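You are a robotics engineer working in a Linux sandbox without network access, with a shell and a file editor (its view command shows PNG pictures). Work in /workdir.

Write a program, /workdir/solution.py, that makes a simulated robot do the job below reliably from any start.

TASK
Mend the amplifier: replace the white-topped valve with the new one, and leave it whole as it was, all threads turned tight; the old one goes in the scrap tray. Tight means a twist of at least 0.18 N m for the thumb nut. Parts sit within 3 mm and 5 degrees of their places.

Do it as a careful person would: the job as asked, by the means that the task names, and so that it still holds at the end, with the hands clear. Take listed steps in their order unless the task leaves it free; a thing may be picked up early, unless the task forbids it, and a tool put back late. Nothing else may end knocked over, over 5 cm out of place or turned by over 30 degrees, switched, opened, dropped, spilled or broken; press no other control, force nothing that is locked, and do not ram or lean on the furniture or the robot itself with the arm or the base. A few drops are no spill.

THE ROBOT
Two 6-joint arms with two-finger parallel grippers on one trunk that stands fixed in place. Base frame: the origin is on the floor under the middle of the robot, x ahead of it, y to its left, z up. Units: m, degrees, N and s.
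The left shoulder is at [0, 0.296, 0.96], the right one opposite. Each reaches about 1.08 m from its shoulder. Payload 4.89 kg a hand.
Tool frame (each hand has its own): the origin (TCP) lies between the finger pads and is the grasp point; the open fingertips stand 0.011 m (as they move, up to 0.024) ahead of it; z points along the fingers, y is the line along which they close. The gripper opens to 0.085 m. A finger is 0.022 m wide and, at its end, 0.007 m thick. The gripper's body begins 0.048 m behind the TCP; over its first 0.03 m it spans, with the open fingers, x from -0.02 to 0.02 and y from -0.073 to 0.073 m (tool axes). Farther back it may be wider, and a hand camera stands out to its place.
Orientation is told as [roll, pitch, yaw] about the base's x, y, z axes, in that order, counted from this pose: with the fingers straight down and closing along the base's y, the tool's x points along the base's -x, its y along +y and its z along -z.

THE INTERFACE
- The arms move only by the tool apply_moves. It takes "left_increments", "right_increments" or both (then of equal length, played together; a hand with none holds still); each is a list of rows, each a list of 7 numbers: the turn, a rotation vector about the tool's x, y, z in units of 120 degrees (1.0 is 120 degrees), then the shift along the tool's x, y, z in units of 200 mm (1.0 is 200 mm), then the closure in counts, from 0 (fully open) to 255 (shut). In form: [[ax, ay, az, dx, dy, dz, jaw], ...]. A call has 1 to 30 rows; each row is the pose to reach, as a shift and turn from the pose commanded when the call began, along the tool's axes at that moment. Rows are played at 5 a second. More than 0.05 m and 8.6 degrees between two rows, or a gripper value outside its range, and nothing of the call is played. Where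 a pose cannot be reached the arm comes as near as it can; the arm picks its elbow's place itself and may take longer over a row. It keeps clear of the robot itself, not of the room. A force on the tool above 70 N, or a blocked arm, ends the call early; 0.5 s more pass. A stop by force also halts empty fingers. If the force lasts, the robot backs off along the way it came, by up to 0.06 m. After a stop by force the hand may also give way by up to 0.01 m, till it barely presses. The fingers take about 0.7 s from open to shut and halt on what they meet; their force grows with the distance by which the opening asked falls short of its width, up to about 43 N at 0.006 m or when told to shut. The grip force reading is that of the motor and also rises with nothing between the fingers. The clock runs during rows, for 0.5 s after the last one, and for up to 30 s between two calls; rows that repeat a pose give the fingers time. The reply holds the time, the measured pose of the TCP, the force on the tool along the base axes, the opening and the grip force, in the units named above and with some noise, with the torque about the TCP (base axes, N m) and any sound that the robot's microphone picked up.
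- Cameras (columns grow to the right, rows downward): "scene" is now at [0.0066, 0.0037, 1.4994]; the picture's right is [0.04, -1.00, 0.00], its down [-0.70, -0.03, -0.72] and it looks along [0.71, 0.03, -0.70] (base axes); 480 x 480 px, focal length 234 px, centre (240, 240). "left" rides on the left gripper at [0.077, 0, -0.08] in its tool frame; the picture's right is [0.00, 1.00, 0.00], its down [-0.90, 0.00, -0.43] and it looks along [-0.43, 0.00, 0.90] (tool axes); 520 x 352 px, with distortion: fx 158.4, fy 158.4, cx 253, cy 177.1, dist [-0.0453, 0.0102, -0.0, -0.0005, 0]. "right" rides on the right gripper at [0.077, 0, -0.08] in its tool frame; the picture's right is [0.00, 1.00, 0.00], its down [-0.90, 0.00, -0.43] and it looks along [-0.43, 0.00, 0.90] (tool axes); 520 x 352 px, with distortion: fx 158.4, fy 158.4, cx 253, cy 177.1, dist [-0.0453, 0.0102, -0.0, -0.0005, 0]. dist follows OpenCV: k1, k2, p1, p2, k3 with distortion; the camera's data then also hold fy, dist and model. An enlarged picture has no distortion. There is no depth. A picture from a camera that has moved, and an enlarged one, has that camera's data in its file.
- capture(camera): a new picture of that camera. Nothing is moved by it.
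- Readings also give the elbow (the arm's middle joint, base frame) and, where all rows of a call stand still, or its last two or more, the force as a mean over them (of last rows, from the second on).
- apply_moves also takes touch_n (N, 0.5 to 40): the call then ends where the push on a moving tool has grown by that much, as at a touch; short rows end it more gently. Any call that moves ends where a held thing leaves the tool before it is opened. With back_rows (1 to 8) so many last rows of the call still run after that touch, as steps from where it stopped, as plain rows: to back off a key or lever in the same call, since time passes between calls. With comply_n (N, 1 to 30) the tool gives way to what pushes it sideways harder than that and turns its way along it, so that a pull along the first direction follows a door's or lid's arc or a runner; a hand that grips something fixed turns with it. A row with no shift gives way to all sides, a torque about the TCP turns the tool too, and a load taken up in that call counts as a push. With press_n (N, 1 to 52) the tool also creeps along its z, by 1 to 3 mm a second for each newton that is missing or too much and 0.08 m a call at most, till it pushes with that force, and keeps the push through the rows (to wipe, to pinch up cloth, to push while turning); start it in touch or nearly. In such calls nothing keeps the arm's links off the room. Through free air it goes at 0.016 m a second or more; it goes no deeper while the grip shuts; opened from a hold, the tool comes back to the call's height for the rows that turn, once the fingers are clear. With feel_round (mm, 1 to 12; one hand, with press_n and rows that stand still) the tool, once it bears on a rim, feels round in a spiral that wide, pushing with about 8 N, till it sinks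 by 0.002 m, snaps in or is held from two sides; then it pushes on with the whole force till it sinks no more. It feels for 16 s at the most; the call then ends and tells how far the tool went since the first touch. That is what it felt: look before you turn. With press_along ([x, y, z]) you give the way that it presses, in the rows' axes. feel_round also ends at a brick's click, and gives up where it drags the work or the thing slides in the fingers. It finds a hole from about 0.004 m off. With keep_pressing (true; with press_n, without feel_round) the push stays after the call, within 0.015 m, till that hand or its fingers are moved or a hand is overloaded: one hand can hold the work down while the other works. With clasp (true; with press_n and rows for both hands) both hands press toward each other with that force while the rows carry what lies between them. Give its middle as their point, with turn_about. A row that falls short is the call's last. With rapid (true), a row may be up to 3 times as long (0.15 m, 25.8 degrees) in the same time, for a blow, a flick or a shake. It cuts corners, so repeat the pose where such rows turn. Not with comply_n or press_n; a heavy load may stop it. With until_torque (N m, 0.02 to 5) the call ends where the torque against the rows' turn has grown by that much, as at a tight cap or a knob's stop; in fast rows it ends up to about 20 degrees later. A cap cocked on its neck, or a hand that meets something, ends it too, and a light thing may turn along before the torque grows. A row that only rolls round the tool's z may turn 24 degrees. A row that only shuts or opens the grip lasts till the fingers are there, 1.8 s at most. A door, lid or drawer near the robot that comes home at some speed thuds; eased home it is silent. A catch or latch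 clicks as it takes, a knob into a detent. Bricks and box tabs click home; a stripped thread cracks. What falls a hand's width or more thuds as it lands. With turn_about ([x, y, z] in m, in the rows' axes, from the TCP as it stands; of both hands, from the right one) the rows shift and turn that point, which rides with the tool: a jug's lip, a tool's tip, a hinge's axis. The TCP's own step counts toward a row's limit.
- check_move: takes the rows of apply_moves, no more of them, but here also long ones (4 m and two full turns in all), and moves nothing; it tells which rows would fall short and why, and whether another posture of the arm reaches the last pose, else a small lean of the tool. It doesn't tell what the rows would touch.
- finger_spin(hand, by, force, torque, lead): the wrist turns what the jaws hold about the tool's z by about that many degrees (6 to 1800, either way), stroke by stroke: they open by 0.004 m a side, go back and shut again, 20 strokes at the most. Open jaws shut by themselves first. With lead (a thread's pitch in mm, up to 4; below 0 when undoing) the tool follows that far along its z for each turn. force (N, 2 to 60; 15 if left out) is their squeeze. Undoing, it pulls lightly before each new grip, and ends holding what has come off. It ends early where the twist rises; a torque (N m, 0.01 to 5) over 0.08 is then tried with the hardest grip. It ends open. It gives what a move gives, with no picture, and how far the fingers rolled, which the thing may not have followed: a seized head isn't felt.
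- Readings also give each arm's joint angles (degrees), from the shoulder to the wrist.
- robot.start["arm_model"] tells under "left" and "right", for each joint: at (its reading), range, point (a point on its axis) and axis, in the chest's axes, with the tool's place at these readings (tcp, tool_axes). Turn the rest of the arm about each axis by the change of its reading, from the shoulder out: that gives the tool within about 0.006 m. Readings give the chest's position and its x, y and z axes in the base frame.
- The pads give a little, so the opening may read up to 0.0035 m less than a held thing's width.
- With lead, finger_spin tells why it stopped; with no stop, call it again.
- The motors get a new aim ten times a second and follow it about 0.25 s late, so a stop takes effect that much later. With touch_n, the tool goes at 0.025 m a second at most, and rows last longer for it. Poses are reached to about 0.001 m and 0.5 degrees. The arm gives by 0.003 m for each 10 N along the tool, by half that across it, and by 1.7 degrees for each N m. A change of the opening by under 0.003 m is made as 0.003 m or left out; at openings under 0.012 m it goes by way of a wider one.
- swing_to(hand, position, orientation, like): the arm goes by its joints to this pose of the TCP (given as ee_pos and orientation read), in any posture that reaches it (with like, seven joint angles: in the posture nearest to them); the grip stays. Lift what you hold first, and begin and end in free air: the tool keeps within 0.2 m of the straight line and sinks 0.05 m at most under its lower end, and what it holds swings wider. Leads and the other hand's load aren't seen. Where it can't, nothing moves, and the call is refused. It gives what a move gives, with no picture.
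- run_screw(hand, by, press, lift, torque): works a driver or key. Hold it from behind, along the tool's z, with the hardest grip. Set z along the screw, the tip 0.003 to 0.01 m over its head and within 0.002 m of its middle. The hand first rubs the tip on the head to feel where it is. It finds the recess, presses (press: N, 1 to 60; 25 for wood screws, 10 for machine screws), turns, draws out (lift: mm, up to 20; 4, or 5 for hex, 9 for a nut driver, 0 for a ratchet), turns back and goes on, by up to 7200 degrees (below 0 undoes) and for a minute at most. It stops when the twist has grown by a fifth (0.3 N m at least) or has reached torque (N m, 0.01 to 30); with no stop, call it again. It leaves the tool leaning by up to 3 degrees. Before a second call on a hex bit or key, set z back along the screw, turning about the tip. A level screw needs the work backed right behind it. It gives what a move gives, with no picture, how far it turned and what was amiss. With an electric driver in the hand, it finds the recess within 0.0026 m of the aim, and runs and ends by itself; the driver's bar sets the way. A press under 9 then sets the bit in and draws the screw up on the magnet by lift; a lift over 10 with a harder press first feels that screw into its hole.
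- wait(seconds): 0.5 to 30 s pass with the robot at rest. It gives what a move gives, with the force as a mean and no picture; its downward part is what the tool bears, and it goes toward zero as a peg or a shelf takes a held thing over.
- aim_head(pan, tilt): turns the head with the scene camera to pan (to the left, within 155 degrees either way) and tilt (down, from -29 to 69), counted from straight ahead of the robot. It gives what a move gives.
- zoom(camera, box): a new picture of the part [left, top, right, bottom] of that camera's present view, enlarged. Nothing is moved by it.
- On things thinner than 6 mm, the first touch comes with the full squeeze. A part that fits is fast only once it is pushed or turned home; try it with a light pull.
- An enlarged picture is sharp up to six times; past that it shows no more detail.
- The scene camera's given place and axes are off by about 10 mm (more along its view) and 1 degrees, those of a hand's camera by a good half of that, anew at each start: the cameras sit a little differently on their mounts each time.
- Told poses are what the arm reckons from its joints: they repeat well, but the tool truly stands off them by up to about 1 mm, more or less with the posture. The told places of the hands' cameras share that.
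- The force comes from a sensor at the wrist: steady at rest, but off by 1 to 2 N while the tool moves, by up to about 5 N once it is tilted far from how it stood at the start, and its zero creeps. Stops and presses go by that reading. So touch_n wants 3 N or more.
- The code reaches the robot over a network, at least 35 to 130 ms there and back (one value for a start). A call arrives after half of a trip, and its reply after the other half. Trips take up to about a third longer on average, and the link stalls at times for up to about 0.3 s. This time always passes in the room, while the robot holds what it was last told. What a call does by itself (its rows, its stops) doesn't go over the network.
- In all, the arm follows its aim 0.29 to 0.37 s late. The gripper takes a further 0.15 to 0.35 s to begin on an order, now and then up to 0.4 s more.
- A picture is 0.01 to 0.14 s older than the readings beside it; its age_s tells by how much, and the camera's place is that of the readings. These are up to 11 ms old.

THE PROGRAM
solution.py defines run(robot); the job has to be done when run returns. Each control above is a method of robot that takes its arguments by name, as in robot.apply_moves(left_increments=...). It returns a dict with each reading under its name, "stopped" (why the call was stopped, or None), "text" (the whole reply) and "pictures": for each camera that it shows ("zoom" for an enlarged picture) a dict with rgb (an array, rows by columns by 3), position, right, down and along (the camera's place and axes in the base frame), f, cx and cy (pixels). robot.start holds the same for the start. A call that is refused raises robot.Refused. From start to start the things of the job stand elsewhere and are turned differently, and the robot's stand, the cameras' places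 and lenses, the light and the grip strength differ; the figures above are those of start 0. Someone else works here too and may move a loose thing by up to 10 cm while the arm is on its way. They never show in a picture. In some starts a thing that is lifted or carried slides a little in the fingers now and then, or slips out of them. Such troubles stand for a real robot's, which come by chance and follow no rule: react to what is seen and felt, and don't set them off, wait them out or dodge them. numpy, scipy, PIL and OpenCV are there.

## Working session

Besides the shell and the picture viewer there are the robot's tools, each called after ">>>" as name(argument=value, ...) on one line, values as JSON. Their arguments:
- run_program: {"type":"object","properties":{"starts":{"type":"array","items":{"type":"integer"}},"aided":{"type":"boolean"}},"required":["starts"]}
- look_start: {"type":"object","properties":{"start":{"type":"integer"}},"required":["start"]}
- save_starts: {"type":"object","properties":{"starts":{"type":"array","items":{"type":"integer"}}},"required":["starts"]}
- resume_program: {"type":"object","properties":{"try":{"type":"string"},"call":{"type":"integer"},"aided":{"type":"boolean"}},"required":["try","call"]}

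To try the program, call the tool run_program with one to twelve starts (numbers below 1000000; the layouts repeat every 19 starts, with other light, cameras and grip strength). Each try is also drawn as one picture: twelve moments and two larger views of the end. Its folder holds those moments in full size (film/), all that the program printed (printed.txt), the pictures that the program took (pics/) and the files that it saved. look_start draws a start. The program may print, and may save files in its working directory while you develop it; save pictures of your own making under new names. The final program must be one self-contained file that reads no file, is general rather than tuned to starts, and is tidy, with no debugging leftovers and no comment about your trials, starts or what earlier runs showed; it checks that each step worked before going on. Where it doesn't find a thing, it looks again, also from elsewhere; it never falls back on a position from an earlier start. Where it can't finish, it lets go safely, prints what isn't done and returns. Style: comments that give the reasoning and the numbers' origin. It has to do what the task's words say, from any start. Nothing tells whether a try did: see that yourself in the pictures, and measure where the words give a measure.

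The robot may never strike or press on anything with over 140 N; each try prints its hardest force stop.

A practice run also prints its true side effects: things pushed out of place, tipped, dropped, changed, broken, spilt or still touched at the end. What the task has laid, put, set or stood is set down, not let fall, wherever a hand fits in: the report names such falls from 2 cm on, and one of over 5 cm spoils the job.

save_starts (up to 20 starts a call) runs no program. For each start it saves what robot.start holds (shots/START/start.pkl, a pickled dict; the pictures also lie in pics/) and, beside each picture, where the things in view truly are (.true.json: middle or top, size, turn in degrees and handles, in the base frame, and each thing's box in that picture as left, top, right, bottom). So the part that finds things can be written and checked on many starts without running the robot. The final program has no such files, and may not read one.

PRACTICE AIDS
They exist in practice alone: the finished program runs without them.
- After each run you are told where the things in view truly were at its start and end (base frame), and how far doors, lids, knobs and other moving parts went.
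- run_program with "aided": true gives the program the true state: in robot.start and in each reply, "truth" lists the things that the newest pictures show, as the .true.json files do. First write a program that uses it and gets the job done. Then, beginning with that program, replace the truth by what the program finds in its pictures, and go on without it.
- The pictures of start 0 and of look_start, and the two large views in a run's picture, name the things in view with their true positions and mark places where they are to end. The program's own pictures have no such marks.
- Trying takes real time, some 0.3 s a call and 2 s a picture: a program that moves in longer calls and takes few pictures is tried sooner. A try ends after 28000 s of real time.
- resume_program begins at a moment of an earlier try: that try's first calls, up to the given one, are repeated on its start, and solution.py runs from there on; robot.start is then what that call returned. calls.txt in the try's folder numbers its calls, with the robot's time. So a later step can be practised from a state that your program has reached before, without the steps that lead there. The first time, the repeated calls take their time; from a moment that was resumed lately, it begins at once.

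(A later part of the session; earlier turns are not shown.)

```bash
cd /workdir && sed -n 1,430p src/f_job.py
```

```text
# ---------------------------------------------------------------- the job

Place = namedtuple("Place", "shape pose")
Grip = namedtuple("Grip", "tools width gap")    # tool poses, best first; the width held; the opening before
Mark = namedtuple("Mark", "pose amplifier")     # a pose on the amplifier, and where that stood then

BENCH_GUESS = 0.85          # a workbench's usual height; the true one is felt on the cage's top
TRAVEL = 0.21               # TCP over the bench: the fingertips pass 30 mm over the nut
SLIM = 0.042                # an opening at which the fingers hide little from their camera
REST = {"left": (0.40, 0.38, 1.22), "right": (0.40, -0.50, 1.22)}    # out of each other's way

NUT_GRIP = fingertip(NUT_WIDTH) + 0.002     # TCP over the nut's foot: 2 mm under the fingertips
NUT_OPEN = 0.038            # 6 mm of play on either side
CAGE_GRIP = CAGE_HEIGHT - 0.008             # the pads then cover the whole band under the cage's top
CAGE_OPEN, BARS_OPEN = 0.08, 0.0205         # openings round the whole cage, and round two of its bars
CAGE_CARRY = POST_TOP + 0.015 + CAGE_GRIP   # its rim passes 15 mm over the post
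VALVE_GRIP = 0.064          # the pinch over the pins' tips: on the straight part of the glass
VALVE_LEAN = 35             # the camera then sees the valve's pins and key dot
VALVE_SKEW = 15             # the hand is turned this far away from the post
PINCH = 0.010               # the pads' middle lies this far ahead of the TCP

ALL_ROUND = np.array(sorted(range(-165, 181, 15), key=abs))
SIDEWAYS = np.array([90, -90, 70, -70, 110, -110, 45, -45, 135, -135, 20, -20, 160, -160])    # along the bench first

STROKE, PITCH = 310, 0.001  # the wrist rolls 175 degrees each way; the post is threaded M6 x 1
TIGHT = 0.30                # N m: well over the 0.18 asked, given 0.03 of noise in the reading


def hull(gap):
    """Points on the outside of the fingers, links, body and camera, in the tool frame."""
    tip, half = fingertip(gap), gap / 2
    levels = np.array([(0.011, half, tip), (0.011, half + 0.008, tip), (0.011, half + 0.014, tip - 0.02),
                       (0.014, half + 0.02, tip - 0.036), (0.02, half + 0.032, tip - 0.048),
                       (0.02, 0.07, -0.07), (0.038, 0.04, -0.09), (0.045, 0.045, -0.16)])
    levels = np.vstack([np.linspace(a, b, 3, endpoint=False) for a, b in zip(levels, levels[1:])])
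    points = [(i * x, j * y, z) for x, y, z in levels for i in (-1, 0, 1) for j in (-1, 1)]
    points += [(i * x, j * y, z) for x, y, z in levels if z < tip - 0.04 for i in (-1, 1) for j in (-0.5, 0, 0.5)]
    return np.array(points + [(x, y, z) for x in (0.06, 0.10) for y in (-0.025, 0, 0.025) for z in (-0.065, -0.11)])


def knurl_rise(tilt):
    """How high the middle of the nut's knurl lies over a table, at a tilt in degrees."""
    sine, cosine = np.sin(np.radians(tilt)), np.cos(np.radians(tilt))
    return max((NUT_WIDTH * sine + KNURL_HEIGHT * abs(cosine)) / 2, KNURL_MIDDLE[2] * cosine + 0.007 * sine)


def upper_face(pose):
    """The direction, in its own frame, of a box's uppermost face."""
    return np.sign(pose.R[2]) * (np.arange(3) == np.abs(pose.R[2]).argmax())


class Job:
    def __init__(self, robot):
        self.rig, self.bench = Rig(robot), BENCH_GUESS
        self.places = {}                    # everything that stands about, by name
        self.valves, self.caged = [-1, 1], True
        self.top_hand, self.valve_hand = self.rig.right, self.rig.left

    def steps(self):
        return [("find the amplifier, the new valve and the tray", self.survey),
                ("take off the thumb nut", self.take_off_nut),
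                ("take off the cage", self.take_off_cage),
                ("put the white-topped valve in the tray", self.scrap_old_valve),
                ("fit the new valve", self.fit_new_valve),
                ("put the cage back", self.put_cage_back),
                ("put the nut back and tighten it", self.put_nut_back)]

    # ---- where things are

    def on_amplifier(self, x=0.0, y=0.0, z=0.0):
        return self.places["amplifier"].pose @ Frame(np.eye(3), (x, y, z))

    def update_amplifier(self, nut=False):
        self.places["amplifier"] = Place(amplifier_shape(self.valves, self.caged, nut), self.on_amplifier())

    def mark(self, pose):
        return Mark(pose, self.on_amplifier())

    def recall(self, mark):
        """Where a part was taken from.  Going back to the very pose that the same hand measured
        cancels the arm's and the camera's errors, so it is kept unless the amplifier has moved."""
        now = self.on_amplifier()
        if span(now.p, mark.amplifier.p) < 0.005 and abs(wrap(now.yaw - mark.amplifier.yaw)) < 2:
            return mark.pose
        return now @ mark.amplifier.inverse @ mark.pose

    def others(self, name):
        return [place for other, place in self.places.items() if other != name]

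    def see(self, arm, name, radius=0.008, swing=3, screens=()):
        """Look for a thing where it was last seen, and note where it is.  False if it is not there."""
        shape, pose = self.places[name]
        view = arm.look(pose(shape.middle), 0.85 * shape.radius + radius + 0.015, [*self.others(name), *screens])
        match = locate(view, shape, pose, radius, swing)
        if match.score > shape.sure:
            self.places[name] = Place(shape, match.pose)
        return match.score > shape.sure

    def overlook(self, arm, point, yaw):
        """Hold the camera 0.3 m over a point, by the first of several ways that the arm can."""
        for back, lean in ((0.03, 0), (0.10, 15), (0.17, 30)):
            for way in (yaw, bearing(point - arm.pivots[0])):
                tool = hand_at(np.r_[point[:2], self.bench + 0.25] - back * heading(way), way, lean)
                if arm.reaches(tool):
                    return self.travel(arm, tool)
        raise Trouble(f"the {arm.side} camera cannot be brought over {np.round(point, 2)}")

    def look_round(self, arm, point, radius, name, height=TRAVEL):
        """Up to two near views of a point, from sides as far apart as the arm allows."""
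        views, yaws = [], []
        for yaw in bearing(point - arm.pivots[0]) + np.array([40, -40, 0, 80, -80]):
            tool = hand_at(np.r_[point[:2], self.bench + height], yaw)
            if len(views) < 2 and arm.reaches(tool):
                self.travel(arm, tool)
                view = arm.look(point, radius, self.others(name))
                views += [view] if view.shows(point[None])[0] else []
        return views

    def look_over_bench(self):
        self.rig.face(self.on_amplifier().p)
        return self.rig.look(self.on_amplifier().p, 0.55)

    def changes(self, arm, name, size):
        """Where something of about this size now lies that was not there in the head's first look."""
        self.rest(arm)
        views, ticks = (self.first_look, self.look_over_bench()), np.arange(-0.6, 0.6, 0.004)
        views[1].screens = self.others(name)
        points = self.on_amplifier()(np.stack(np.meshgrid(ticks, ticks, [size / 2]), -1)[:, :, 0])
        before, now = (tones(sample(view.smooth, view.project(points))) for view in views)
        changed = np.linalg.norm(now - before - np.median(now - before, (0, 1)), axis=-1) > 0.4    # grain gives 0.1
        for view in views:
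            changed &= view.shows(points.reshape(-1, 3)).reshape(changed.shape)
        return peaks(points, cv2.GaussianBlur(changed.astype(float), (0, 0), size / 0.008) - 0.15, 1.5 * size, 4)

    def find_again(self, arm, name):
        """For a thing that is not where it was: look round that place, then over the whole bench."""
        shape, pose = self.places[name]
        self.overlook(arm, pose.p, self.on_amplifier().yaw)
        if self.see(arm, name, 0.13, 40):
            return
        self.rest(arm)
        self.rig.face(pose.p)
        match = locate(self.rig.look(pose.p, 0.45), shape, pose, 0.4, 180)
        self.places[name] = Place(shape, match.pose)
        self.overlook(arm, match.pose.p, self.on_amplifier().yaw)
        if not self.see(arm, name, 0.04, 180):
            raise Trouble(f"the {name} is not to be seen")

    def watch(self, arm, name, **options):
        """True if the thing still is where it was; otherwise it is found again."""
        if self.see(arm, name, **options):
            return True
        if name == "nut":
            self.find_nut(arm)
        elif name == "cage":
            self.find_cage(arm)
        else:
            self.find_again(arm, name)
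        return False

    def in_hand(self, arm, shape, expected, view):
        """Where the held thing sits in the fingers, as a pose in the tool frame.
        It may have slid down by up to 15 mm or swung about the pads."""
        tool = arm.tool
        pivot = tool @ Frame(np.eye(3), (0, 0, PINCH))
        guesses = [(pivot @ Frame(turn((0, np.radians(swing), 0)), (0, 0, -PINCH)) @ expected).moved(-UP * slide)
                   for swing in (0, -6, 6) for slide in np.arange(-0.002, 0.016, 0.002)]
        matches = search(view, shape, guesses, 0.003, 0.001)
        if not matches:
            return None
        # One view tells little about distance, so of two like matches the nearer to the expected wins.
        best = max(matches, key=lambda match: match.score - 15 * np.linalg.norm(match.pose.p - tool(expected.p)))
        pose = fit([view], shape, best.pose, (0.003, 2)).pose
        return tool.inverse @ pose if judge(view, shape, pose) > SURE else None

    # ---- moving about

    def travel(self, arm, *targets):
        """Straight up, across, and down to the first target."""
        over = self.bench + TRAVEL
        way = [at_height(tool, over) for tool in (arm.tool, targets[0]) if tool.p[2] < over - 0.005]
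        arm.go(*way, *targets)

    def rest(self, arm):
        self.travel(arm, hand_at(np.array(REST[arm.side]), 0))

    def room_for(self, tool, gap, name=None):
        """How far the hand would stay from everything but the named thing."""
        points = tool(hull(gap))
        return min(shape.distance(pose.inverse(points)) for shape, pose in self.others(name))

    def can_grasp(self, arm, name, grasp, gap, hover=0.06, room=0.008):
        above = drawn_back(grasp, hover)
        return self.room_for(grasp, gap, name) >= room and arm.reaches(at_height(above, self.bench + TRAVEL), above, grasp)

    def best_grasp(self, arm, name, grasps, gap, hover):
        """The first grasp that is in reach and leaves 8 mm of room, or else the roomiest."""
        for grasp in sorted(grasps, key=lambda grasp: -min(self.room_for(grasp, gap, name), 0.008)):
            if self.can_grasp(arm, name, grasp, gap, hover, room=0):
                return grasp
        raise Trouble(f"the {arm.side} hand does not reach the {name}")

    def pick(self, arm, name, grip_of, hover=0.06):
        """Take hold of a thing.  It is looked at from above and again from between the open
        fingers, since it may have been moved meanwhile.  Returns its pose in the tool frame."""
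        doubted = None                      # where it was when the second look failed
        for _ in range(7):
            tools, width, gap = grip_of(self.places[name].pose)
            aim = self.best_grasp(arm, name, tools, gap, hover)
            planned = aim.inverse @ self.places[name].pose

            def grasp():
                return self.places[name].pose @ planned.inverse

            arm.open(gap)
            self.approach(arm, drawn_back(aim, hover))
            if not self.watch(arm, name, radius=0.015, swing=6) or span(aim.p, grasp().p) > 0.008:
                continue
            aim = grasp()
            arm.go(drawn_back(aim, hover - 0.01))
            if not arm.go(aim, step=0.005, touch_n=5):
                seen = self.see(arm, name) and span(aim.p, grasp().p) < 0.004
                if seen or doubted and span(doubted.p, aim.p) < 0.003:      # it had not moved: the view is poor
                    arm.settle(grasp() if seen else aim)
                    if arm.close_on(width):                                 # the fingers centre it between them
                        return planned.moved((arm.tool.inverse @ (grasp() if seen else aim)).p * (1, 0, 1))
                    arm.release()
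                doubted = aim
            arm.go(drawn_back(arm.tool, hover), step=0.015)
        raise Trouble(f"the {name} could not be gripped")

    def approach(self, arm, tool):
        if span(arm.tool.p, tool.p) < 0.03 and np.linalg.norm(turn_of(arm.tool.R.T @ tool.R)) < 0.3:
            arm.go(tool, step=0.02)
        else:
            self.travel(arm, tool)

    def carry(self, arm, tool, height, via=()):
        """In one steady move and no higher than needed, so that what slips out does not fall far.
        Corners are given twice, so that the arm, which lags, does not cut them."""
        first, last = (at_height(end, max(self.bench + height, arm.tool.p[2])) for end in (arm.tool, tool))
        between = [Frame(first.R if span(point, first.p) < span(point, last.p) else last.R, np.r_[point[:2], first.p[2]]) for point in via]
        arm.go(first, first, *between, last, last, tool, step=0.025)

    def set_down(self, arm, held):
        """Lower the held thing until the bench bears it, let go, and draw back.  Returns its pose."""
        if not arm.feel_down(0.025):
            raise Trouble("nothing bears what is being set down")
        pose = arm.tool @ held
        arm.release()
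        arm.go(drawn_back(arm.tool, 0.06), step=0.015)
        return pose

    # ---- looking the job over

    def survey(self):
        """The head camera gives rough places; a hand camera then measures the amplifier."""
        amplifier = amplifier_shape(cage=True, nut=True)
        for way in (self.rig.readings["head pan, tilt"][0], 0, 50, -50):
            guess = Frame.standing(0.65 * heading(way) + self.bench * UP, way)
            if self.places:
                self.rig.face(guess.p)
            rough = locate(self.rig.look(guess.p, 0.7), amplifier, guess, 0.5, 90).pose
            match = locate(self.rig.look(rough(amplifier.middle), 0.2), amplifier, rough, 0.03, 10)
            self.places["amplifier"] = Place(amplifier, match.pose)
            for arm in (self.rig.left, self.rig.right):
                self.rest(arm)
            if match.score > SURE:
                break
        else:
            raise Trouble("the amplifier is not to be seen")

        self.first_look = self.look_over_bench()
        post = self.on_amplifier(z=CAGE_CARRY + 0.01)
        if not self.top_hand.reaches(hand_at(post.p, post.yaw)):
            self.top_hand = self.rig.left
        self.ensure_calibrated(self.top_hand, [(0, 0, 0.27, 0), (-70, 0, 0.25, 0), (90, 0, 0.24, 0), (0, 0.12, 0.22, 35)])
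        fit([self.rig.look(post.p, 0.25)], amplifier, self.on_amplifier(), (0, 0), [match.pose], calibrate=True)
        for name, shape, swing in (("tray", tray_shape(), 90), ("new valve", spare_shape(), 44)):
            self.places[name] = self.spot(name, shape, swing)
        self.first_look.screens = list(self.places.values())
        self.choose_spots()

    def spot(self, name, shape, swing):
        """Find a thing near the amplifier with the head camera: in one wide picture
        first, then with the head turned to either side."""
        amplifier = self.on_amplifier()
        for side, radius in ((0, 0.55), (0.3, 0.3), (-0.3, 0.3)):
            guess = self.on_amplifier(y=side)
            if side:
                self.rig.face(guess.p)
            rough = locate(self.rig.look(guess.p, radius), shape, guess, radius, swing).pose
            view = self.rig.look(rough(shape.middle), shape.radius + 0.05)
            match = locate(view, shape, Frame.standing(rough.p, amplifier.yaw), 0.015, swing)
            if match.score > SURE:
                return Place(shape, match.pose)
        raise Trouble(f"the {name} is not to be seen")

    def calibrate(self, arm, stations):
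        """Find how the camera really sits on the hand, from several views of the amplifier.
        A station is: yaw from the amplifier's, distance back from the post, height, lean."""
        shape, views, starts = self.places["amplifier"].shape, [], []

        def at_depth(view, depth):          # the camera is off most along its view, which shows as a wrong scale
            arm.mount[2] = depth
            return locate(view, shape, self.on_amplifier(), 0.05, 12), depth

        for yaw, back, height, lean in stations:
            pose = self.on_amplifier()
            tool = hand_at(pose.p + height * UP - back * heading(pose.yaw + yaw), pose.yaw + yaw, lean)
            if not arm.reaches(tool):
                continue
            self.travel(arm, tool)
            view = arm.look(pose((0.015, 0, 0.08)), 0.12)
            if views:
                match = locate(view, shape, pose, 0.018, 4)
            else:
                tries = [at_depth(view, depth) for depth in np.linspace(-0.024, 0.024, 7)]
                match, arm.mount[2] = max(tries, key=lambda entry: entry[0].score - 2 * abs(entry[1]))
            if match.score > SURE:
                views, starts = views + [view], starts + [match.pose]
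                self.places["amplifier"] = Place(shape, match.pose)
        if len(views) >= 2:
            pose = Frame.standing(np.r_[starts[0].p[:2], self.bench], starts[0].yaw)
            pose = fit(views, shape, pose, ((0.02, 0.02, 0.002), (0, 0, 10)), starts, calibrate=True).pose
            if min(judge(view, shape, pose) for view in views) > SURE:
                self.places["amplifier"], self.bench, arm.calibrated = Place(shape, pose), pose.p[2], True
        return arm.calibrated

    def ensure_calibrated(self, arm, stations):
        for _ in range(3):
            if arm.calibrated or self.calibrate(arm, stations):
                return
            arm.mount[:] = 0
            self.find_again(arm, "amplifier")
        raise Trouble(f"the {arm.side} camera does not see the amplifier")

    def bare_wood(self, arm, points):
        """Which points of the bench show plain wood, from over the amplifier's one end or the other."""
        amplifier, bare = self.on_amplifier(), np.zeros(points.shape[:2], bool)
        near = (np.abs(amplifier.inverse(points)[..., :2]) < (0.08, 0.22)).all(-1)
        arm.open(SLIM)
        for side in (1, -1):
            with suppress(Trouble):
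                self.overlook(arm, amplifier.p + (0.07, 0.15 * side, 0), 0)
            view = arm.look(amplifier.p, 1.0, self.places.values())
            colours, shown = sample(view.smooth, view.project(points)), view.shows(points.reshape(-1, 3)).reshape(near.shape)
            tone = tones(colours)
            if (shown & near).any():
                wood = np.median(tone[shown & near], axis=0)
                warm = tone[..., 1:].sum(-1) > 0.72 * wood[1:].sum()    # the grey floor has under half of wood's warmth
                plain = ((tone - wood) / (-0.9, 0.35, 0.45) < 1).all(-1)    # not dark, red or yellow
                bare |= shown & plain & (warm | (colours[..., 0] > 240))    # glare bleaches it
        return cv2.medianBlur(bare.astype(np.uint8), 5)

    def choose_spots(self):
        """Choose where the cage and the nut will wait: on bare wood, well away from its edges,
        near the amplifier, within reach, and not where the valves will be carried."""
        arm, amplifier, cell = self.top_hand, self.on_amplifier(), 0.005
        ticks = np.arange(-100, 101) * cell
        local = np.stack(np.meshgrid(ticks, ticks, [0.0], indexing="ij"), -1)[:, :, 0]
        margin = cv2.distanceTransform(self.bare_wood(arm, amplifier(local)), cv2.DIST_L2, 5) * cell
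        for x, y, _ in (amplifier.inverse(self.places[name].pose.p) for name in ("tray", "new valve")):
            for t in np.linspace(0.3, 1, 8):
                margin = np.minimum(margin, np.hypot(local[..., 0] - t * x, local[..., 1] - t * y) - 0.07)

        def best(room, yaws, grip_of):
            """room(yaw) maps the distance to the nearest obstacle; more than 6 cm is of no use."""
            options = [(np.hypot(*local[i, j, :2]) + abs(yaw) / 2000 - 8 * min(free[i, j], 0.06), i, j, yaw)
                       for yaw in yaws for free in [room(yaw)] for i, j in 4 * np.argwhere(free[::4, ::4] > 0.02)]
            for _, i, j, yaw in sorted(options)[:400]:
                pose = amplifier @ Frame.standing(local[i, j], yaw)
                (grasp, *_), _, gap = grip_of(pose)
                if self.room_for(grasp, gap) > 0.04 and arm.reaches(at_height(grasp, self.bench + TRAVEL), grasp):
                    return pose
            raise Trouble("there is no free place on the bench")

        def room_for_cage(yaw):             # 5 cm more towards the robot: if it topples, it must not go off the bench
            shifts = [along * heading(yaw + 90) + front * heading(-amplifier.yaw) for along in (-0.06, 0, 0.06) for front in (0, 0.05)]
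            shifts = np.round(np.array(shifts)[:, :2] / cell).astype(int)
            return np.min([np.roll(margin, shift, (0, 1)) for shift in shifts], 0) - CAGE_WIDTH / 2

        self.cage_spot = best(room_for_cage, range(-90, 91, 15), self.cage_grip)
        from_cage = np.abs(self.cage_spot.inverse(amplifier(local))[..., :2]) - (CAGE_WIDTH / 2, CAGE_LENGTH / 2)
        from_cage = np.linalg.norm(np.maximum(from_cage, 0), axis=-1)
        self.nut_spot = best(lambda yaw: np.minimum(margin, from_cage) - NUT_WIDTH / 2, [0], self.nut_grip)

    # ---- the thumb nut

    def nut_grip(self, pose):
        """Across its rim, with the fingertips 1.5 mm over what it lies on.  A nut that is not
        upright is best taken with a lean, from the side where the hand can turn it upright."""
        if 12 < pose.tilt < 168:
            tips, leans = bearing(pose.R[:, 2]), (0, 15, 30, -15, -30) if pose.tilt < 60 else (30, 15, 0, -15, -30)
            ways = [(yaw, lean) for yaw in (tips + 180, tips) for lean in leans]
        else:
            ways = [(yaw, 30) for yaw in SIDEWAYS if pose.tilt > 90]
            ways += [(self.on_amplifier().yaw + yaw, lean) for lean in (0, 15, -15, 30, -30) for yaw in ALL_ROUND]
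        rise, grasps = knurl_rise(pose.tilt), []
        for yaw, lean in ways:
            # A leaning pad's corner, 11 mm off its middle, is lowest.  It is brought up to 6 mm
            # nearer to a flat nut's middle, or else the pads' ends would squeeze the nut out.
            sine, cosine = np.sin(np.radians(lean)), np.cos(np.radians(lean))
            aside = 0.012 * sine * abs(pose.R[2, 2])
            depth = (rise - 0.0015 - (0.011 - abs(aside)) * abs(sine)) / cosine
            tool = hand_at(pose(KNURL_MIDDLE), yaw, lean, fingertip(NUT_WIDTH) - depth)
            grasps.append(tool.moved(-aside * tool.R[:, 0]))
        return Grip(grasps, NUT_WIDTH, NUT_OPEN)

    def stand_round_nut(self, arm, post):
        """Stand the open fingers round the nut on the post, at a height felt on the cage's top."""
        arm.open(0.042)
        tool = hand_at(post.p + (fingertip(0.042) + 0.008) * UP, post.yaw)
        arm.go(tool, step=0.005, touch_n=5)
        arm.settle(tool)
        if not arm.feel_down(0.016):
            raise Trouble("the cage's top is not where it was seen")
        top = arm.tool.p[2] - fingertip(arm.gap)
        if abs(top - post.p[2]) > 0.004:
            raise Trouble("the fingers do not get round the nut")
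        arm.go(at_height(tool, top + NUT_GRIP))
        return top

    def stroke_start(self, arm, centre, wrist):
        """Wind the open hand back, and bring it onto the post's axis again."""
        arm.open(NUT_WIDTH + 0.011)
        arm.wind(wrist)
        arm.settle(hand_at(centre, orientation_of(arm.tool)[2]))
```

```bash
cd /workdir && sed -n 430,860p src/f_job.py
```

```text
        arm.settle(hand_at(centre, orientation_of(arm.tool)[2]))

    def is_threaded(self, arm):
        """Pull lightly: a nut on its thread holds the hand, a free one comes along."""
        before = arm.tool
        held = arm.lift(0.010, step=0.002, touch_n=4)
        return held and arm.tool.p[2] - before.p[2] < 0.005

    def take_off_nut(self):
        arm = self.top_hand
        for _ in range(4):
            post = self.on_amplifier(z=CHASSIS_TOP + CAGE_HEIGHT)
            self.travel(arm, hand_at(post.p + 0.06 * UP, post.yaw))
            view = arm.look(post.p, 0.05)
            match = locate(view, nut_shape(GREY), post, 0.008, 0)
            if match.score > SURE:
                break
            self.find_again(arm, "amplifier")
        else:
            raise Trouble("the nut is not to be seen on the cage")
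        top = self.stand_round_nut(arm, match.pose)
        self.bench = top - CHASSIS_TOP - CAGE_HEIGHT
        centre = np.r_[match.pose.p[:2], top + NUT_GRIP]

        try:
            for _ in range(14):             # about 7 turns, 9 strokes, bring it off
                self.stroke_start(arm, centre, STROKE / 2)
                if not arm.close_on(NUT_WIDTH):
                    raise Trouble("the nut is not between the fingers")
                arm.roll(-STROKE, -PITCH * STROKE / 360)
                self.nut_home = self.mark(Frame.standing(centre - NUT_GRIP * UP, orientation_of(arm.tool)[2]))
                if not self.is_threaded(arm):
                    break
            else:
                raise Trouble("the nut does not come off")
            self.update_amplifier()
            self.park_nut(arm, Frame(TOOL_DOWN, (0, 0, NUT_GRIP - 0.005)))
        except Slipped:
            self.update_amplifier()
            self.find_nut(arm)
            self.put_nut_aside(arm)

    def nut_is_cornered(self, arm):
        """True if the cage leaves the fingers no room round a nut that fell beside it."""
        pose = self.places["nut"].pose
        return self.caged and not any(self.can_grasp(arm, "nut", grasp, NUT_OPEN, room=0.003) for grasp in self.nut_grip(pose).tools)

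    def put_nut_aside(self, arm):
        """Bring a fallen nut to its spot, unless it lies well where it is or has to wait for the cage to go."""
        for _ in range(5):
            pose = self.places["nut"].pose
            clear = cage_shape().distance(self.cage_spot.inverse(pose.p[None])) > NUT_WIDTH
            if pose.tilt < 12 and pose.p[2] < self.bench + 0.01 and clear:
                return
            if self.nut_is_cornered(arm) and pose.p[2] < self.bench + CHASSIS_TOP + 0.03:
                return
            try:
                self.park_nut(arm, self.pick(arm, "nut", self.nut_grip))
            except Slipped:
                self.find_nut(arm)
        raise Trouble("the nut cannot be laid aside")

    def park_nut(self, arm, held):
        """Lay the held nut on its spot, collar down.  Near the bench the hand can lean only from
        -60 to 30 degrees, so a nut that is upside down is first stood on its rim."""
        upright = np.degrees(np.arctan2(-held.R[0, 2], -held.R[2, 2]))      # the lean that would set it upright
        leans = [lean for lean in wrap(upright + np.array([90, -90, 180])) if -67 < lean < 37]
        flat = -85 < upright < 55 or not leans                              # from 25 degrees it drops flat by itself
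        lean, knurl = np.clip(upright if flat else leans[0], -60, 30), held(KNURL_MIDDLE)
        yaws = self.on_amplifier().yaw + ALL_ROUND if abs(lean) < 10 else SIDEWAYS
        tools = [hand_at(self.nut_spot.p + 0.024 * UP, yaw, lean) for yaw in yaws]
        tools = [tool.moved(-tool.R @ knurl) for tool in tools]
        if not flat:                        # it has to be taken up again from the right side
            tools = [tool for tool in tools if self.can_grasp(arm, "nut", self.nut_grip(tool @ held).tools[0], NUT_OPEN)] or tools
        self.carry_nut(arm, self.best_grasp(arm, "nut", tools, NUT_OPEN, 0.06))
        foot = np.r_[self.set_down(arm, held).p[:2], self.bench]
        self.places["nut"] = Place(nut_shape(WOOD), Frame.standing(foot, 0))
        if abs(upright) > 10:
            self.find_nut(arm)

    def carry_nut(self, arm, tool):
        """To and from the post it goes along the cage and over the chassis' end, not over the
        narrow gap before the transformers, from which no fingers could get it back."""
        ends = [self.on_amplifier().inverse(p) for p in (arm.tool.p, tool.p)]
        inner, outer = sorted(ends, key=lambda p: np.hypot(*p[:2]))
        via = [self.on_amplifier(0, np.copysign(0.135, outer[1])).p] * int(abs(inner[1]) < 0.12 < abs(outer[1]))
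        self.carry(arm, tool, POST_TOP + 0.008 + fingertip(NUT_WIDTH) if span(*ends) > 0.05 else 0.07, via)

    def find_nut(self, arm):
        """It lies on the bench, the chassis or the cage: at a point just over one of these that
        shows as brass from all sides, most likely near the hand.  A closer look tells how it lies."""
        near, yaw, views = arm.tool.p, self.on_amplifier().yaw, []
        arm.open(SLIM)
        for shift in ((0, 0, 0), (0.08, 0.12, 0), (0.08, -0.12, 0)):
            with suppress(Trouble):
                self.overlook(arm, near + shift, yaw)
                views.append(arm.look(near, 1.0, self.others("nut")))
        ticks = np.arange(-0.5, 0.5, 0.004)
        levels = self.bench + np.array([0, CHASSIS_TOP] + [CHASSIS_TOP + CAGE_HEIGHT] * self.caged)
        points = np.stack(np.meshgrid(near[0] + ticks, near[1] + ticks, levels + 0.01), -1)
        votes = sum((view.votes_for_brass(points.reshape(-1, 3)) for view in views), np.zeros(points.size // 3))
        votes = votes.reshape(points.shape[:3])
        votes = cv2.GaussianBlur(votes, (0, 0), 2) - cv2.GaussianBlur(np.maximum(votes, 0), (0, 0), 8)    # small patches
        votes = (votes > 0.2) * (votes + 3 - 4 * np.linalg.norm((points - near)[..., :2], axis=-1))
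        shape = nut_shape().plain()
        for best in peaks(points, votes, 0.03):
            guesses = [Frame.standing(best + (knurl_rise(tilt) - 0.01) * UP, way) @ tipped(tilt, KNURL_MIDDLE)
                       for tilt in (0, 25, 50, 70, 90, 110, 130, 155, 180) for way in range(0, 360, 20 if tilt % 180 else 360)]
            views = self.look_round(arm, best, 0.045, "nut")
            found = resolve(views, shape, guesses, 0.02, self.bench, Frame(TOOL_DOWN, 2 * KNURL_MIDDLE), [view.only_brass() for view in views])
            if found.quality > FITS:
                self.places["nut"] = Place(shape, found.pose)
                return
        raise Trouble("the nut is not to be seen")

    def put_nut_back(self):
        arm = self.top_hand
        for _ in range(10):
            if self.nut_is_cornered(arm):
                self.take_off_cage()
                self.put_cage_back()
            try:
                held = self.pick(arm, "nut", self.nut_grip)
                if held.R[2, 2] > -0.98:    # not upright and square in the fingers: lay it so and take it anew
                    self.park_nut(arm, held)
                    continue
                del self.places["nut"]
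                self.start_nut(arm, held)
                return self.run_nut_down(arm)
            except Slipped:
                self.find_nut(arm)
        raise Trouble("the nut keeps slipping out")

    def start_nut(self, arm, held):
        """Bring the nut to the post, with the wrist wound back, and turn it until the thread takes."""
        post = at_height(self.recall(self.nut_home), self.bench + POST_TOP)
        over = hand_at(post.p + (NUT_GRIP + 0.008) * UP, post.yaw)
        self.carry_nut(arm, over)
        for _ in range(4):
            held = self.in_hand(arm, nut_shape().plain(), held, arm.look(arm.tool(held.p), 0.03)) or held
            tool = hand_at(post.p, orientation_of(arm.tool)[2])
            tool = tool.moved(0.003 * UP - tool.R @ held.p)
            arm.go(tool, step=0.005)
            arm.settle(tool)
            arm.feel_down(0.014)
            for _ in range(2):              # about the nut's own axis, which allows only short rows
                arm.roll(STROKE / 2, step=8, press_n=4, until_torque=0.2, turn_about=[*held.p[:2].tolist(), 0])
            if self.is_threaded(arm):
                return
            arm.feel_down(0.014)
            if arm.tool(held.p)[2] < post.p[2] - 0.0025:    # safe on the post's plain tip: grip it further round
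                self.stroke_start(arm, arm.tool.p, 0)
                arm.close_on(NUT_WIDTH)
            arm.lift(0.012)
            arm.wind(-STROKE / 2)
        raise Trouble("the nut does not take the thread")

    def run_nut_down(self, arm):
        centre = self.recall(self.nut_home).p + (NUT_GRIP + 0.0005) * UP
        for _ in range(14):
            self.stroke_start(arm, centre, -STROKE / 2)
            if not arm.close_on(NUT_WIDTH):
                raise Trouble("the nut is not between the fingers")
            if arm.roll(STROKE, PITCH * STROKE / 360, until_torque=0.2):
                self.stroke_start(arm, centre, -60)
                reply = self.rig.call("finger_spin", hand=arm.side, by=240, torque=TIGHT, lead=PITCH / MM)
                arm.jaw = (0.0853 - arm.gap) / 0.000336
                if reply["stopped"]:
                    break
        arm.open(0.046)
        arm.lift(0.05)
        self.update_amplifier(nut=True)
        self.see(arm, "amplifier")
        self.rest(arm)

    # ---- the cage

    def cage_grip(self, pose):
        """From the face that is uppermost, first the way round that winds the wrist less.  A cage that
        has to be turned by 90 degrees is taken with a lean of 30 towards the face that is to come up."""
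        face, tools = upper_face(pose), []
        if face[0]:                         # too tall to span: the fingertips go between the bars, 2 mm deep
            closing, point, ahead = (0, 1, 0), face * CAGE_WIDTH / 2 + BARS_MIDDLE * UP, fingertip(BARS_OPEN) - 0.002
            width, gap = BAR_PITCH + BAR_WIDTH, BARS_OPEN
        else:
            closing, point, ahead = (1, 0, 0), (face * (0, CAGE_LENGTH, CAGE_HEIGHT) + CAGE_HEIGHT * UP) / 2, CAGE_GRIP - CAGE_HEIGHT
            width, gap = CAGE_WIDTH, CAGE_OPEN
        for goal in [UP] if face[2] >= 0 else np.array([(0, 1, 0), (0, -1, 0)]):
            along = -face if face @ goal else -face * np.cos(np.pi / 6) - goal / 2
            axes = [np.c_[np.cross(y, along), y, along] for y in (np.array(closing), -np.array(closing))]
            tools += [pose @ Frame(R, point - ahead * along) for R in axes if R[:, 0] @ goal > -0.1]    # the camera ends on top
        unwound = bearing(pose.p - self.top_hand.pivots[0])
        return Grip(sorted(tools, key=lambda tool: abs(wrap(orientation_of(tool)[2] - unwound))), width, gap)

    def take_off_cage(self):
        arm = self.top_hand
        held = self.pick(arm, "amplifier", lambda pose: self.cage_grip(pose.moved(CHASSIS_TOP * UP)), 0.07)
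        self.cage_home, self.caged = self.mark(self.on_amplifier(z=CHASSIS_TOP)), False
        self.update_amplifier()
        try:
            self.park_cage(arm, held @ Frame(np.eye(3), CHASSIS_TOP * UP))
        except Slipped:
            self.find_cage(arm)
        self.put_cage_aside(arm)
        self.put_nut_aside(arm)
        self.rest(arm)

    def put_cage_aside(self, arm):
        """Stand a fallen cage on its spot."""
        for _ in range(6):
            pose = self.places["cage"].pose
            if pose.tilt < 4 and pose.p[2] < self.bench + 0.005 and span(pose.p, self.cage_spot.p) < 0.05:
                return
            try:
                self.park_cage(arm, self.pick(arm, "cage", self.cage_grip, 0.07))
            except Slipped:
                self.find_cage(arm)
        raise Trouble("the cage cannot be stood aside")

    def park_cage(self, arm, held):
        """Stand the held cage on its spot, turned as little from the plan as the arm allows.
        One that is upside down is first stood on its end."""
        start, shape = arm.tool @ held, fallen_cage_shape()
        pitch = -np.copysign(90, held.R[2, 1]) if upper_face(start)[2] < 0 else 0
        yaws = self.cage_spot.yaw + np.array(sorted(ALL_ROUND, key=lambda yaw: abs(wrap(yaw, 180))))
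        tools = [shape.resting(self.cage_spot.p + 0.015 * UP, yaw, 0, pitch) @ held.inverse for yaw in yaws]
        self.carry_cage(arm, self.best_grasp(arm, "cage", tools, arm.opening, 0.06), held)
        self.places["cage"] = self.cage_on_bench(self.set_down(arm, held))

    def cage_on_bench(self, pose):
        """The cage lying flat on the bench, on the face that is lowest in the pose."""
        face = upper_face(pose)
        shape = cage_shape(WOOD) if face[2] > 0 else fallen_cage_shape()
        axes, rise = turn(np.cross(pose.R @ face, UP)) @ pose.R, np.abs(face) @ (shape.bounds[1] - shape.middle)
        return Place(shape, Frame(axes, np.r_[pose(shape.middle)[:2], self.bench + rise] - axes @ shape.middle))

    def carry_cage(self, arm, tool, held):
        """It is high only while it passes over the post and a valve.  Beyond them it goes down
        a slope past the chassis' end, so that it does not fall far if it slips out."""
        amplifier = self.on_amplifier()
        inner, outer = sorted((arm.tool, tool), key=lambda end: span(end(held.p), amplifier.p))
        y0, y1 = (amplifier.inverse(end(held.p))[1] for end in (inner, outer))
        if abs(y0) < 0.02 and abs(y1) > 0.2 and max((end @ held).tilt for end in (inner, outer)) < 10:
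            slope = [Frame(inner.R, amplifier((0, y * np.sign(y1), z))) for y, z in ((0.145, CAGE_CARRY), (0.215, CAGE_GRIP + 0.07))]
            way = [at_height(inner, self.bench + CAGE_CARRY)] * 2 + slope + [at_height(outer, slope[1].p[2])]
            arm.go(*way[::-1 if inner is tool else 1], tool, step=0.025)
        else:
            self.carry(arm, tool, tool.p[2] - self.bench + 0.05 if y0 * y1 > 0 and abs(y0) > 0.2 else CAGE_CARRY)

    def find_cage(self, arm):
        """It is on the amplifier, or where the bench has changed.  Two near views tell how it lies."""
        shape, near = fallen_cage_shape(), arm.tool.p
        tilts = [(roll, 0) for roll in (0, 25, 50, 70, 90, 115, 180)] + [(0, 25), (0, 50), (0, 90), (90, 25), (90, -25)]
        points = self.changes(arm, "cage", 0.08)
        arm.open(SLIM)
        points.insert(len(points) * (span(near, self.on_amplifier().p) > 0.05), self.on_amplifier(z=POST_TOP).p)
        for point in points:
            levels = (0, CHASSIS_TOP, 0.1) if span(point, self.on_amplifier().p) < 0.18 else (0,)
            guesses = [shape.resting(np.r_[point[:2], self.bench + level], way, *tilt)
                       for level in levels for way in range(0, 360, 12) for tilt in tilts]
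            views = self.look_round(arm, point, 0.16, "cage", 0.26)
            found = resolve(views, shape, guesses, 0.07, self.bench, Frame(TOOL_DOWN, CAGE_HEIGHT * UP), detailed=fallen_cage_shape(True))
            if found.quality > FITS + 0.05: # a box has many poses that fit in part
                flat = self.cage_on_bench(found.pose)
                error = flat.pose.inverse @ found.pose      # within 4 degrees and 6 mm, the bench is the better measure
                level = np.linalg.norm(turn_of(error.R)) < 0.07 and np.linalg.norm(error(shape.middle) - shape.middle) < 0.006
                self.places["cage"] = flat if level else Place(shape, found.pose)
                return
        raise Trouble("the cage is not to be seen")

    def put_cage_back(self):
        arm = self.top_hand
        for _ in range(6):
            try:
                if self.seat_cage(arm):
                    return
            except Slipped:
                self.find_cage(arm)
        raise Trouble("the cage does not go onto its pins")

    def seat_cage(self, arm):
        self.overlook(arm, self.on_amplifier().p, self.on_amplifier().yaw)
        self.watch(arm, "amplifier")
        held = self.pick(arm, "cage", self.cage_grip, 0.07)
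        if held.R[2, 2] > -0.98:            # it had fallen over, and is not held from its top
            self.park_cage(arm, held)
            return False
        del self.places["cage"]
        home = self.recall(self.cage_home)

        def hold_at(height, **options):
            nonlocal held
            held = self.in_hand(arm, cage_shape().plain(), held, arm.look(arm.tool.p, 0.08)) or held
            tool = home.moved(height * UP) @ held.inverse
            if not arm.go(tool, step=0.005, touch_n=5):
                arm.settle(tool)

        clear = POST_TOP - CHASSIS_TOP + 0.015
        self.carry_cage(arm, home.moved(clear * UP) @ held.inverse, held)
        hold_at(clear - 0.005)
        for _ in range(3):
            hold_at(0.02)
            arm.feel_down(0.03)
            arm.press_down(8)
            if (arm.tool @ held).p[2] - home.p[2] < 0.003:
                break
        else:
            raise Trouble("the cage does not go onto its pins")
        arm.release()
        arm.lift(0.07, step=0.015)
        self.caged = True
        self.update_amplifier()
        return self.see(arm, "amplifier")

    # ---- the valves

    def valve_grip(self, pose, foot=0.0):
        tool = hand_at(pose((0, 0, foot + VALVE_GRIP)), pose.yaw - self.side * VALVE_SKEW, VALVE_LEAN, PINCH)
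        return Grip([tool], GLASS_WIDTH, 0.044 if foot == 0 else 0.05)

    def seat(self, lift=0.0):
        """The pose of a valve that is home in the old one's socket."""
        return self.on_amplifier(0, self.side * SOCKET_Y, CHASSIS_TOP - PIN_LENGTH + lift)

    def scrap_old_valve(self):
        arm = self.valve_hand
        stations = [(-15, 0.10, 0.22, 20), (-60, 0.10, 0.22, 35), (20, 0.10, 0.22, 35), (-15, 0.09, 0.17, 35)]
        if not arm.calibrated:
            self.ensure_calibrated(arm, stations)
        else:
            self.overlook(arm, self.on_amplifier().p, self.on_amplifier().yaw)
            self.watch(arm, "amplifier")
        view = arm.look(self.on_amplifier(z=0.1).p, 0.08)
        caps = {side: view.colours(self.on_amplifier(0, side * SOCKET_Y, 0.122)(valve_cap_points())) for side in (-1, 1)}
        self.side = max(caps, key=lambda side: np.median(caps[side]))
        self.valves.remove(self.side)
        self.update_amplifier()
        self.places["old valve"] = Place(valve_shape(WHITE), self.seat())
        self.see(arm, "amplifier")
        held = self.pick(arm, "old valve", self.valve_grip)
        del self.places["old valve"]
        arm.lift(0.034, step=0.003)
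        self.lay_in_tray(arm, held)

    def lay_in_tray(self, arm, held):
        """Turn the valve level and lay it down lengthwise, so that it does not fall over."""
        def laying(slope, skew):
            tray, sine, cosine = self.places["tray"].pose, np.sin(np.radians(slope)), np.cos(np.radians(slope))
            rise = max(0.016 * cosine + (VALVE_GRIP - PIN_LENGTH) * sine, VALVE_GRIP * sine)    # on its base or its pins
            point = tray.p + (VALVE_GRIP - VALVE_HEIGHT / 2) * cosine * heading(tray.yaw + skew) + (TRAY_FLOOR + rise) * UP
            return hand_at(point, tray.yaw + skew, VALVE_LEAN - 90 + slope, PINCH)

        # A far tray is reached only with the valve sloping or askew; at 90 degrees it is stood on its pins.
        ways = [(slope, end + skew) for slope in (3, 15, 27, 90) for skew in (0, 10, -10, 20, -20, 30, -30) for end in (180, 0)]
        for _ in range(4):
            for slope, skew in ways:
                aim = laying(slope, skew)
                between = hand_at(np.r_[(arm.tool.p + aim.p)[:2] / 2, self.bench + 0.2], orientation_of(arm.tool)[2], slope / 3)
                way = [at_height(arm.tool, self.bench + 0.19), between, at_height(aim, self.bench + 0.17), aim.moved(0.04 * UP)]
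                if arm.reaches(*way, aim.moved(-0.02 * UP)):
                    break
            else:
                raise Trouble("the tray is out of reach")
            arm.go(*way, step=0.025)
            if not self.see(arm, "tray", 0.015, 5, [(valve_shape(), arm.tool @ held)]):
                self.rest(arm)
                self.places["tray"] = self.spot("tray", tray_shape(), 90)
            elif span(aim.p, laying(slope, skew).p) < 0.010:
                break
        else:
            raise Trouble("the tray is not to be seen")
        arm.feel_down(0.05)
        arm.open(0.044)
        arm.lift(0.1, step=0.02)
        self.see(arm, "tray")

    def fit_new_valve(self):
        arm, shape, foot = self.valve_hand, valve_shape(), HOLDER_TOP - PIN_LENGTH
        held = self.pick(arm, "new valve", lambda pose: self.valve_grip(pose, foot))
        held = held @ Frame(np.eye(3), foot * UP)
        self.places["holder"] = Place(holder_shape(), self.places.pop("new valve").pose)
        arm.lift(0.025, step=0.005)
        way = [self.on_amplifier(-0.01, 0.17 * self.side, CHASSIS_TOP + 0.022), self.seat(PIN_LENGTH + 0.022)]
        arm.go(at_height(arm.tool, (way[0] @ held.inverse).p[2]), *(pose @ held.inverse for pose in way), step=0.02)
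        for attempt in range(4):
            for lift in (PIN_LENGTH + 0.008, PIN_LENGTH + 0.003):
                held = self.in_hand(arm, shape, held, arm.look((arm.tool @ held)((0, 0, 0.02)), 0.04)) or held
                self.see(arm, "amplifier", screens=[(shape, arm.tool @ held)])
                tool = self.seat(lift) @ held.inverse
                arm.go(tool, step=0.005)
                arm.settle(tool)
            arm.feel_down(0.02)
            arm.press_down(24, rows=14)
            held = self.in_hand(arm, shape, held, arm.look(self.seat(0.02).p, 0.04)) or held
            if (arm.tool @ held).p[2] - self.seat().p[2] < 0.002:
                break
            arm.go(self.seat(PIN_LENGTH + 0.012) @ held.inverse, step=0.003)
        else:
            raise Trouble("the new valve does not go into the socket")
        arm.open(0.044)
        arm.go(drawn_back(arm.tool, 0.07), step=0.015)
        self.valves.append(self.side)
        self.update_amplifier()
        self.see(arm, "amplifier")
        self.rest(arm)


def valve_cap_points():
    return np.array([(x, y, 0) for x in (-0.007, 0, 0.007) for y in (-0.007, 0, 0.007)])


def run(robot):
    job = Job(robot)
    steps = job.steps()
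    for k, (_, step) in enumerate(steps):
        try:
            step()
        except (Trouble, Slipped) as trouble:
            print(f"Stopped, because {trouble}. Not done: {'; '.join(name for name, _ in steps[k:])}.")
            return
    print("The amplifier is mended.")
```

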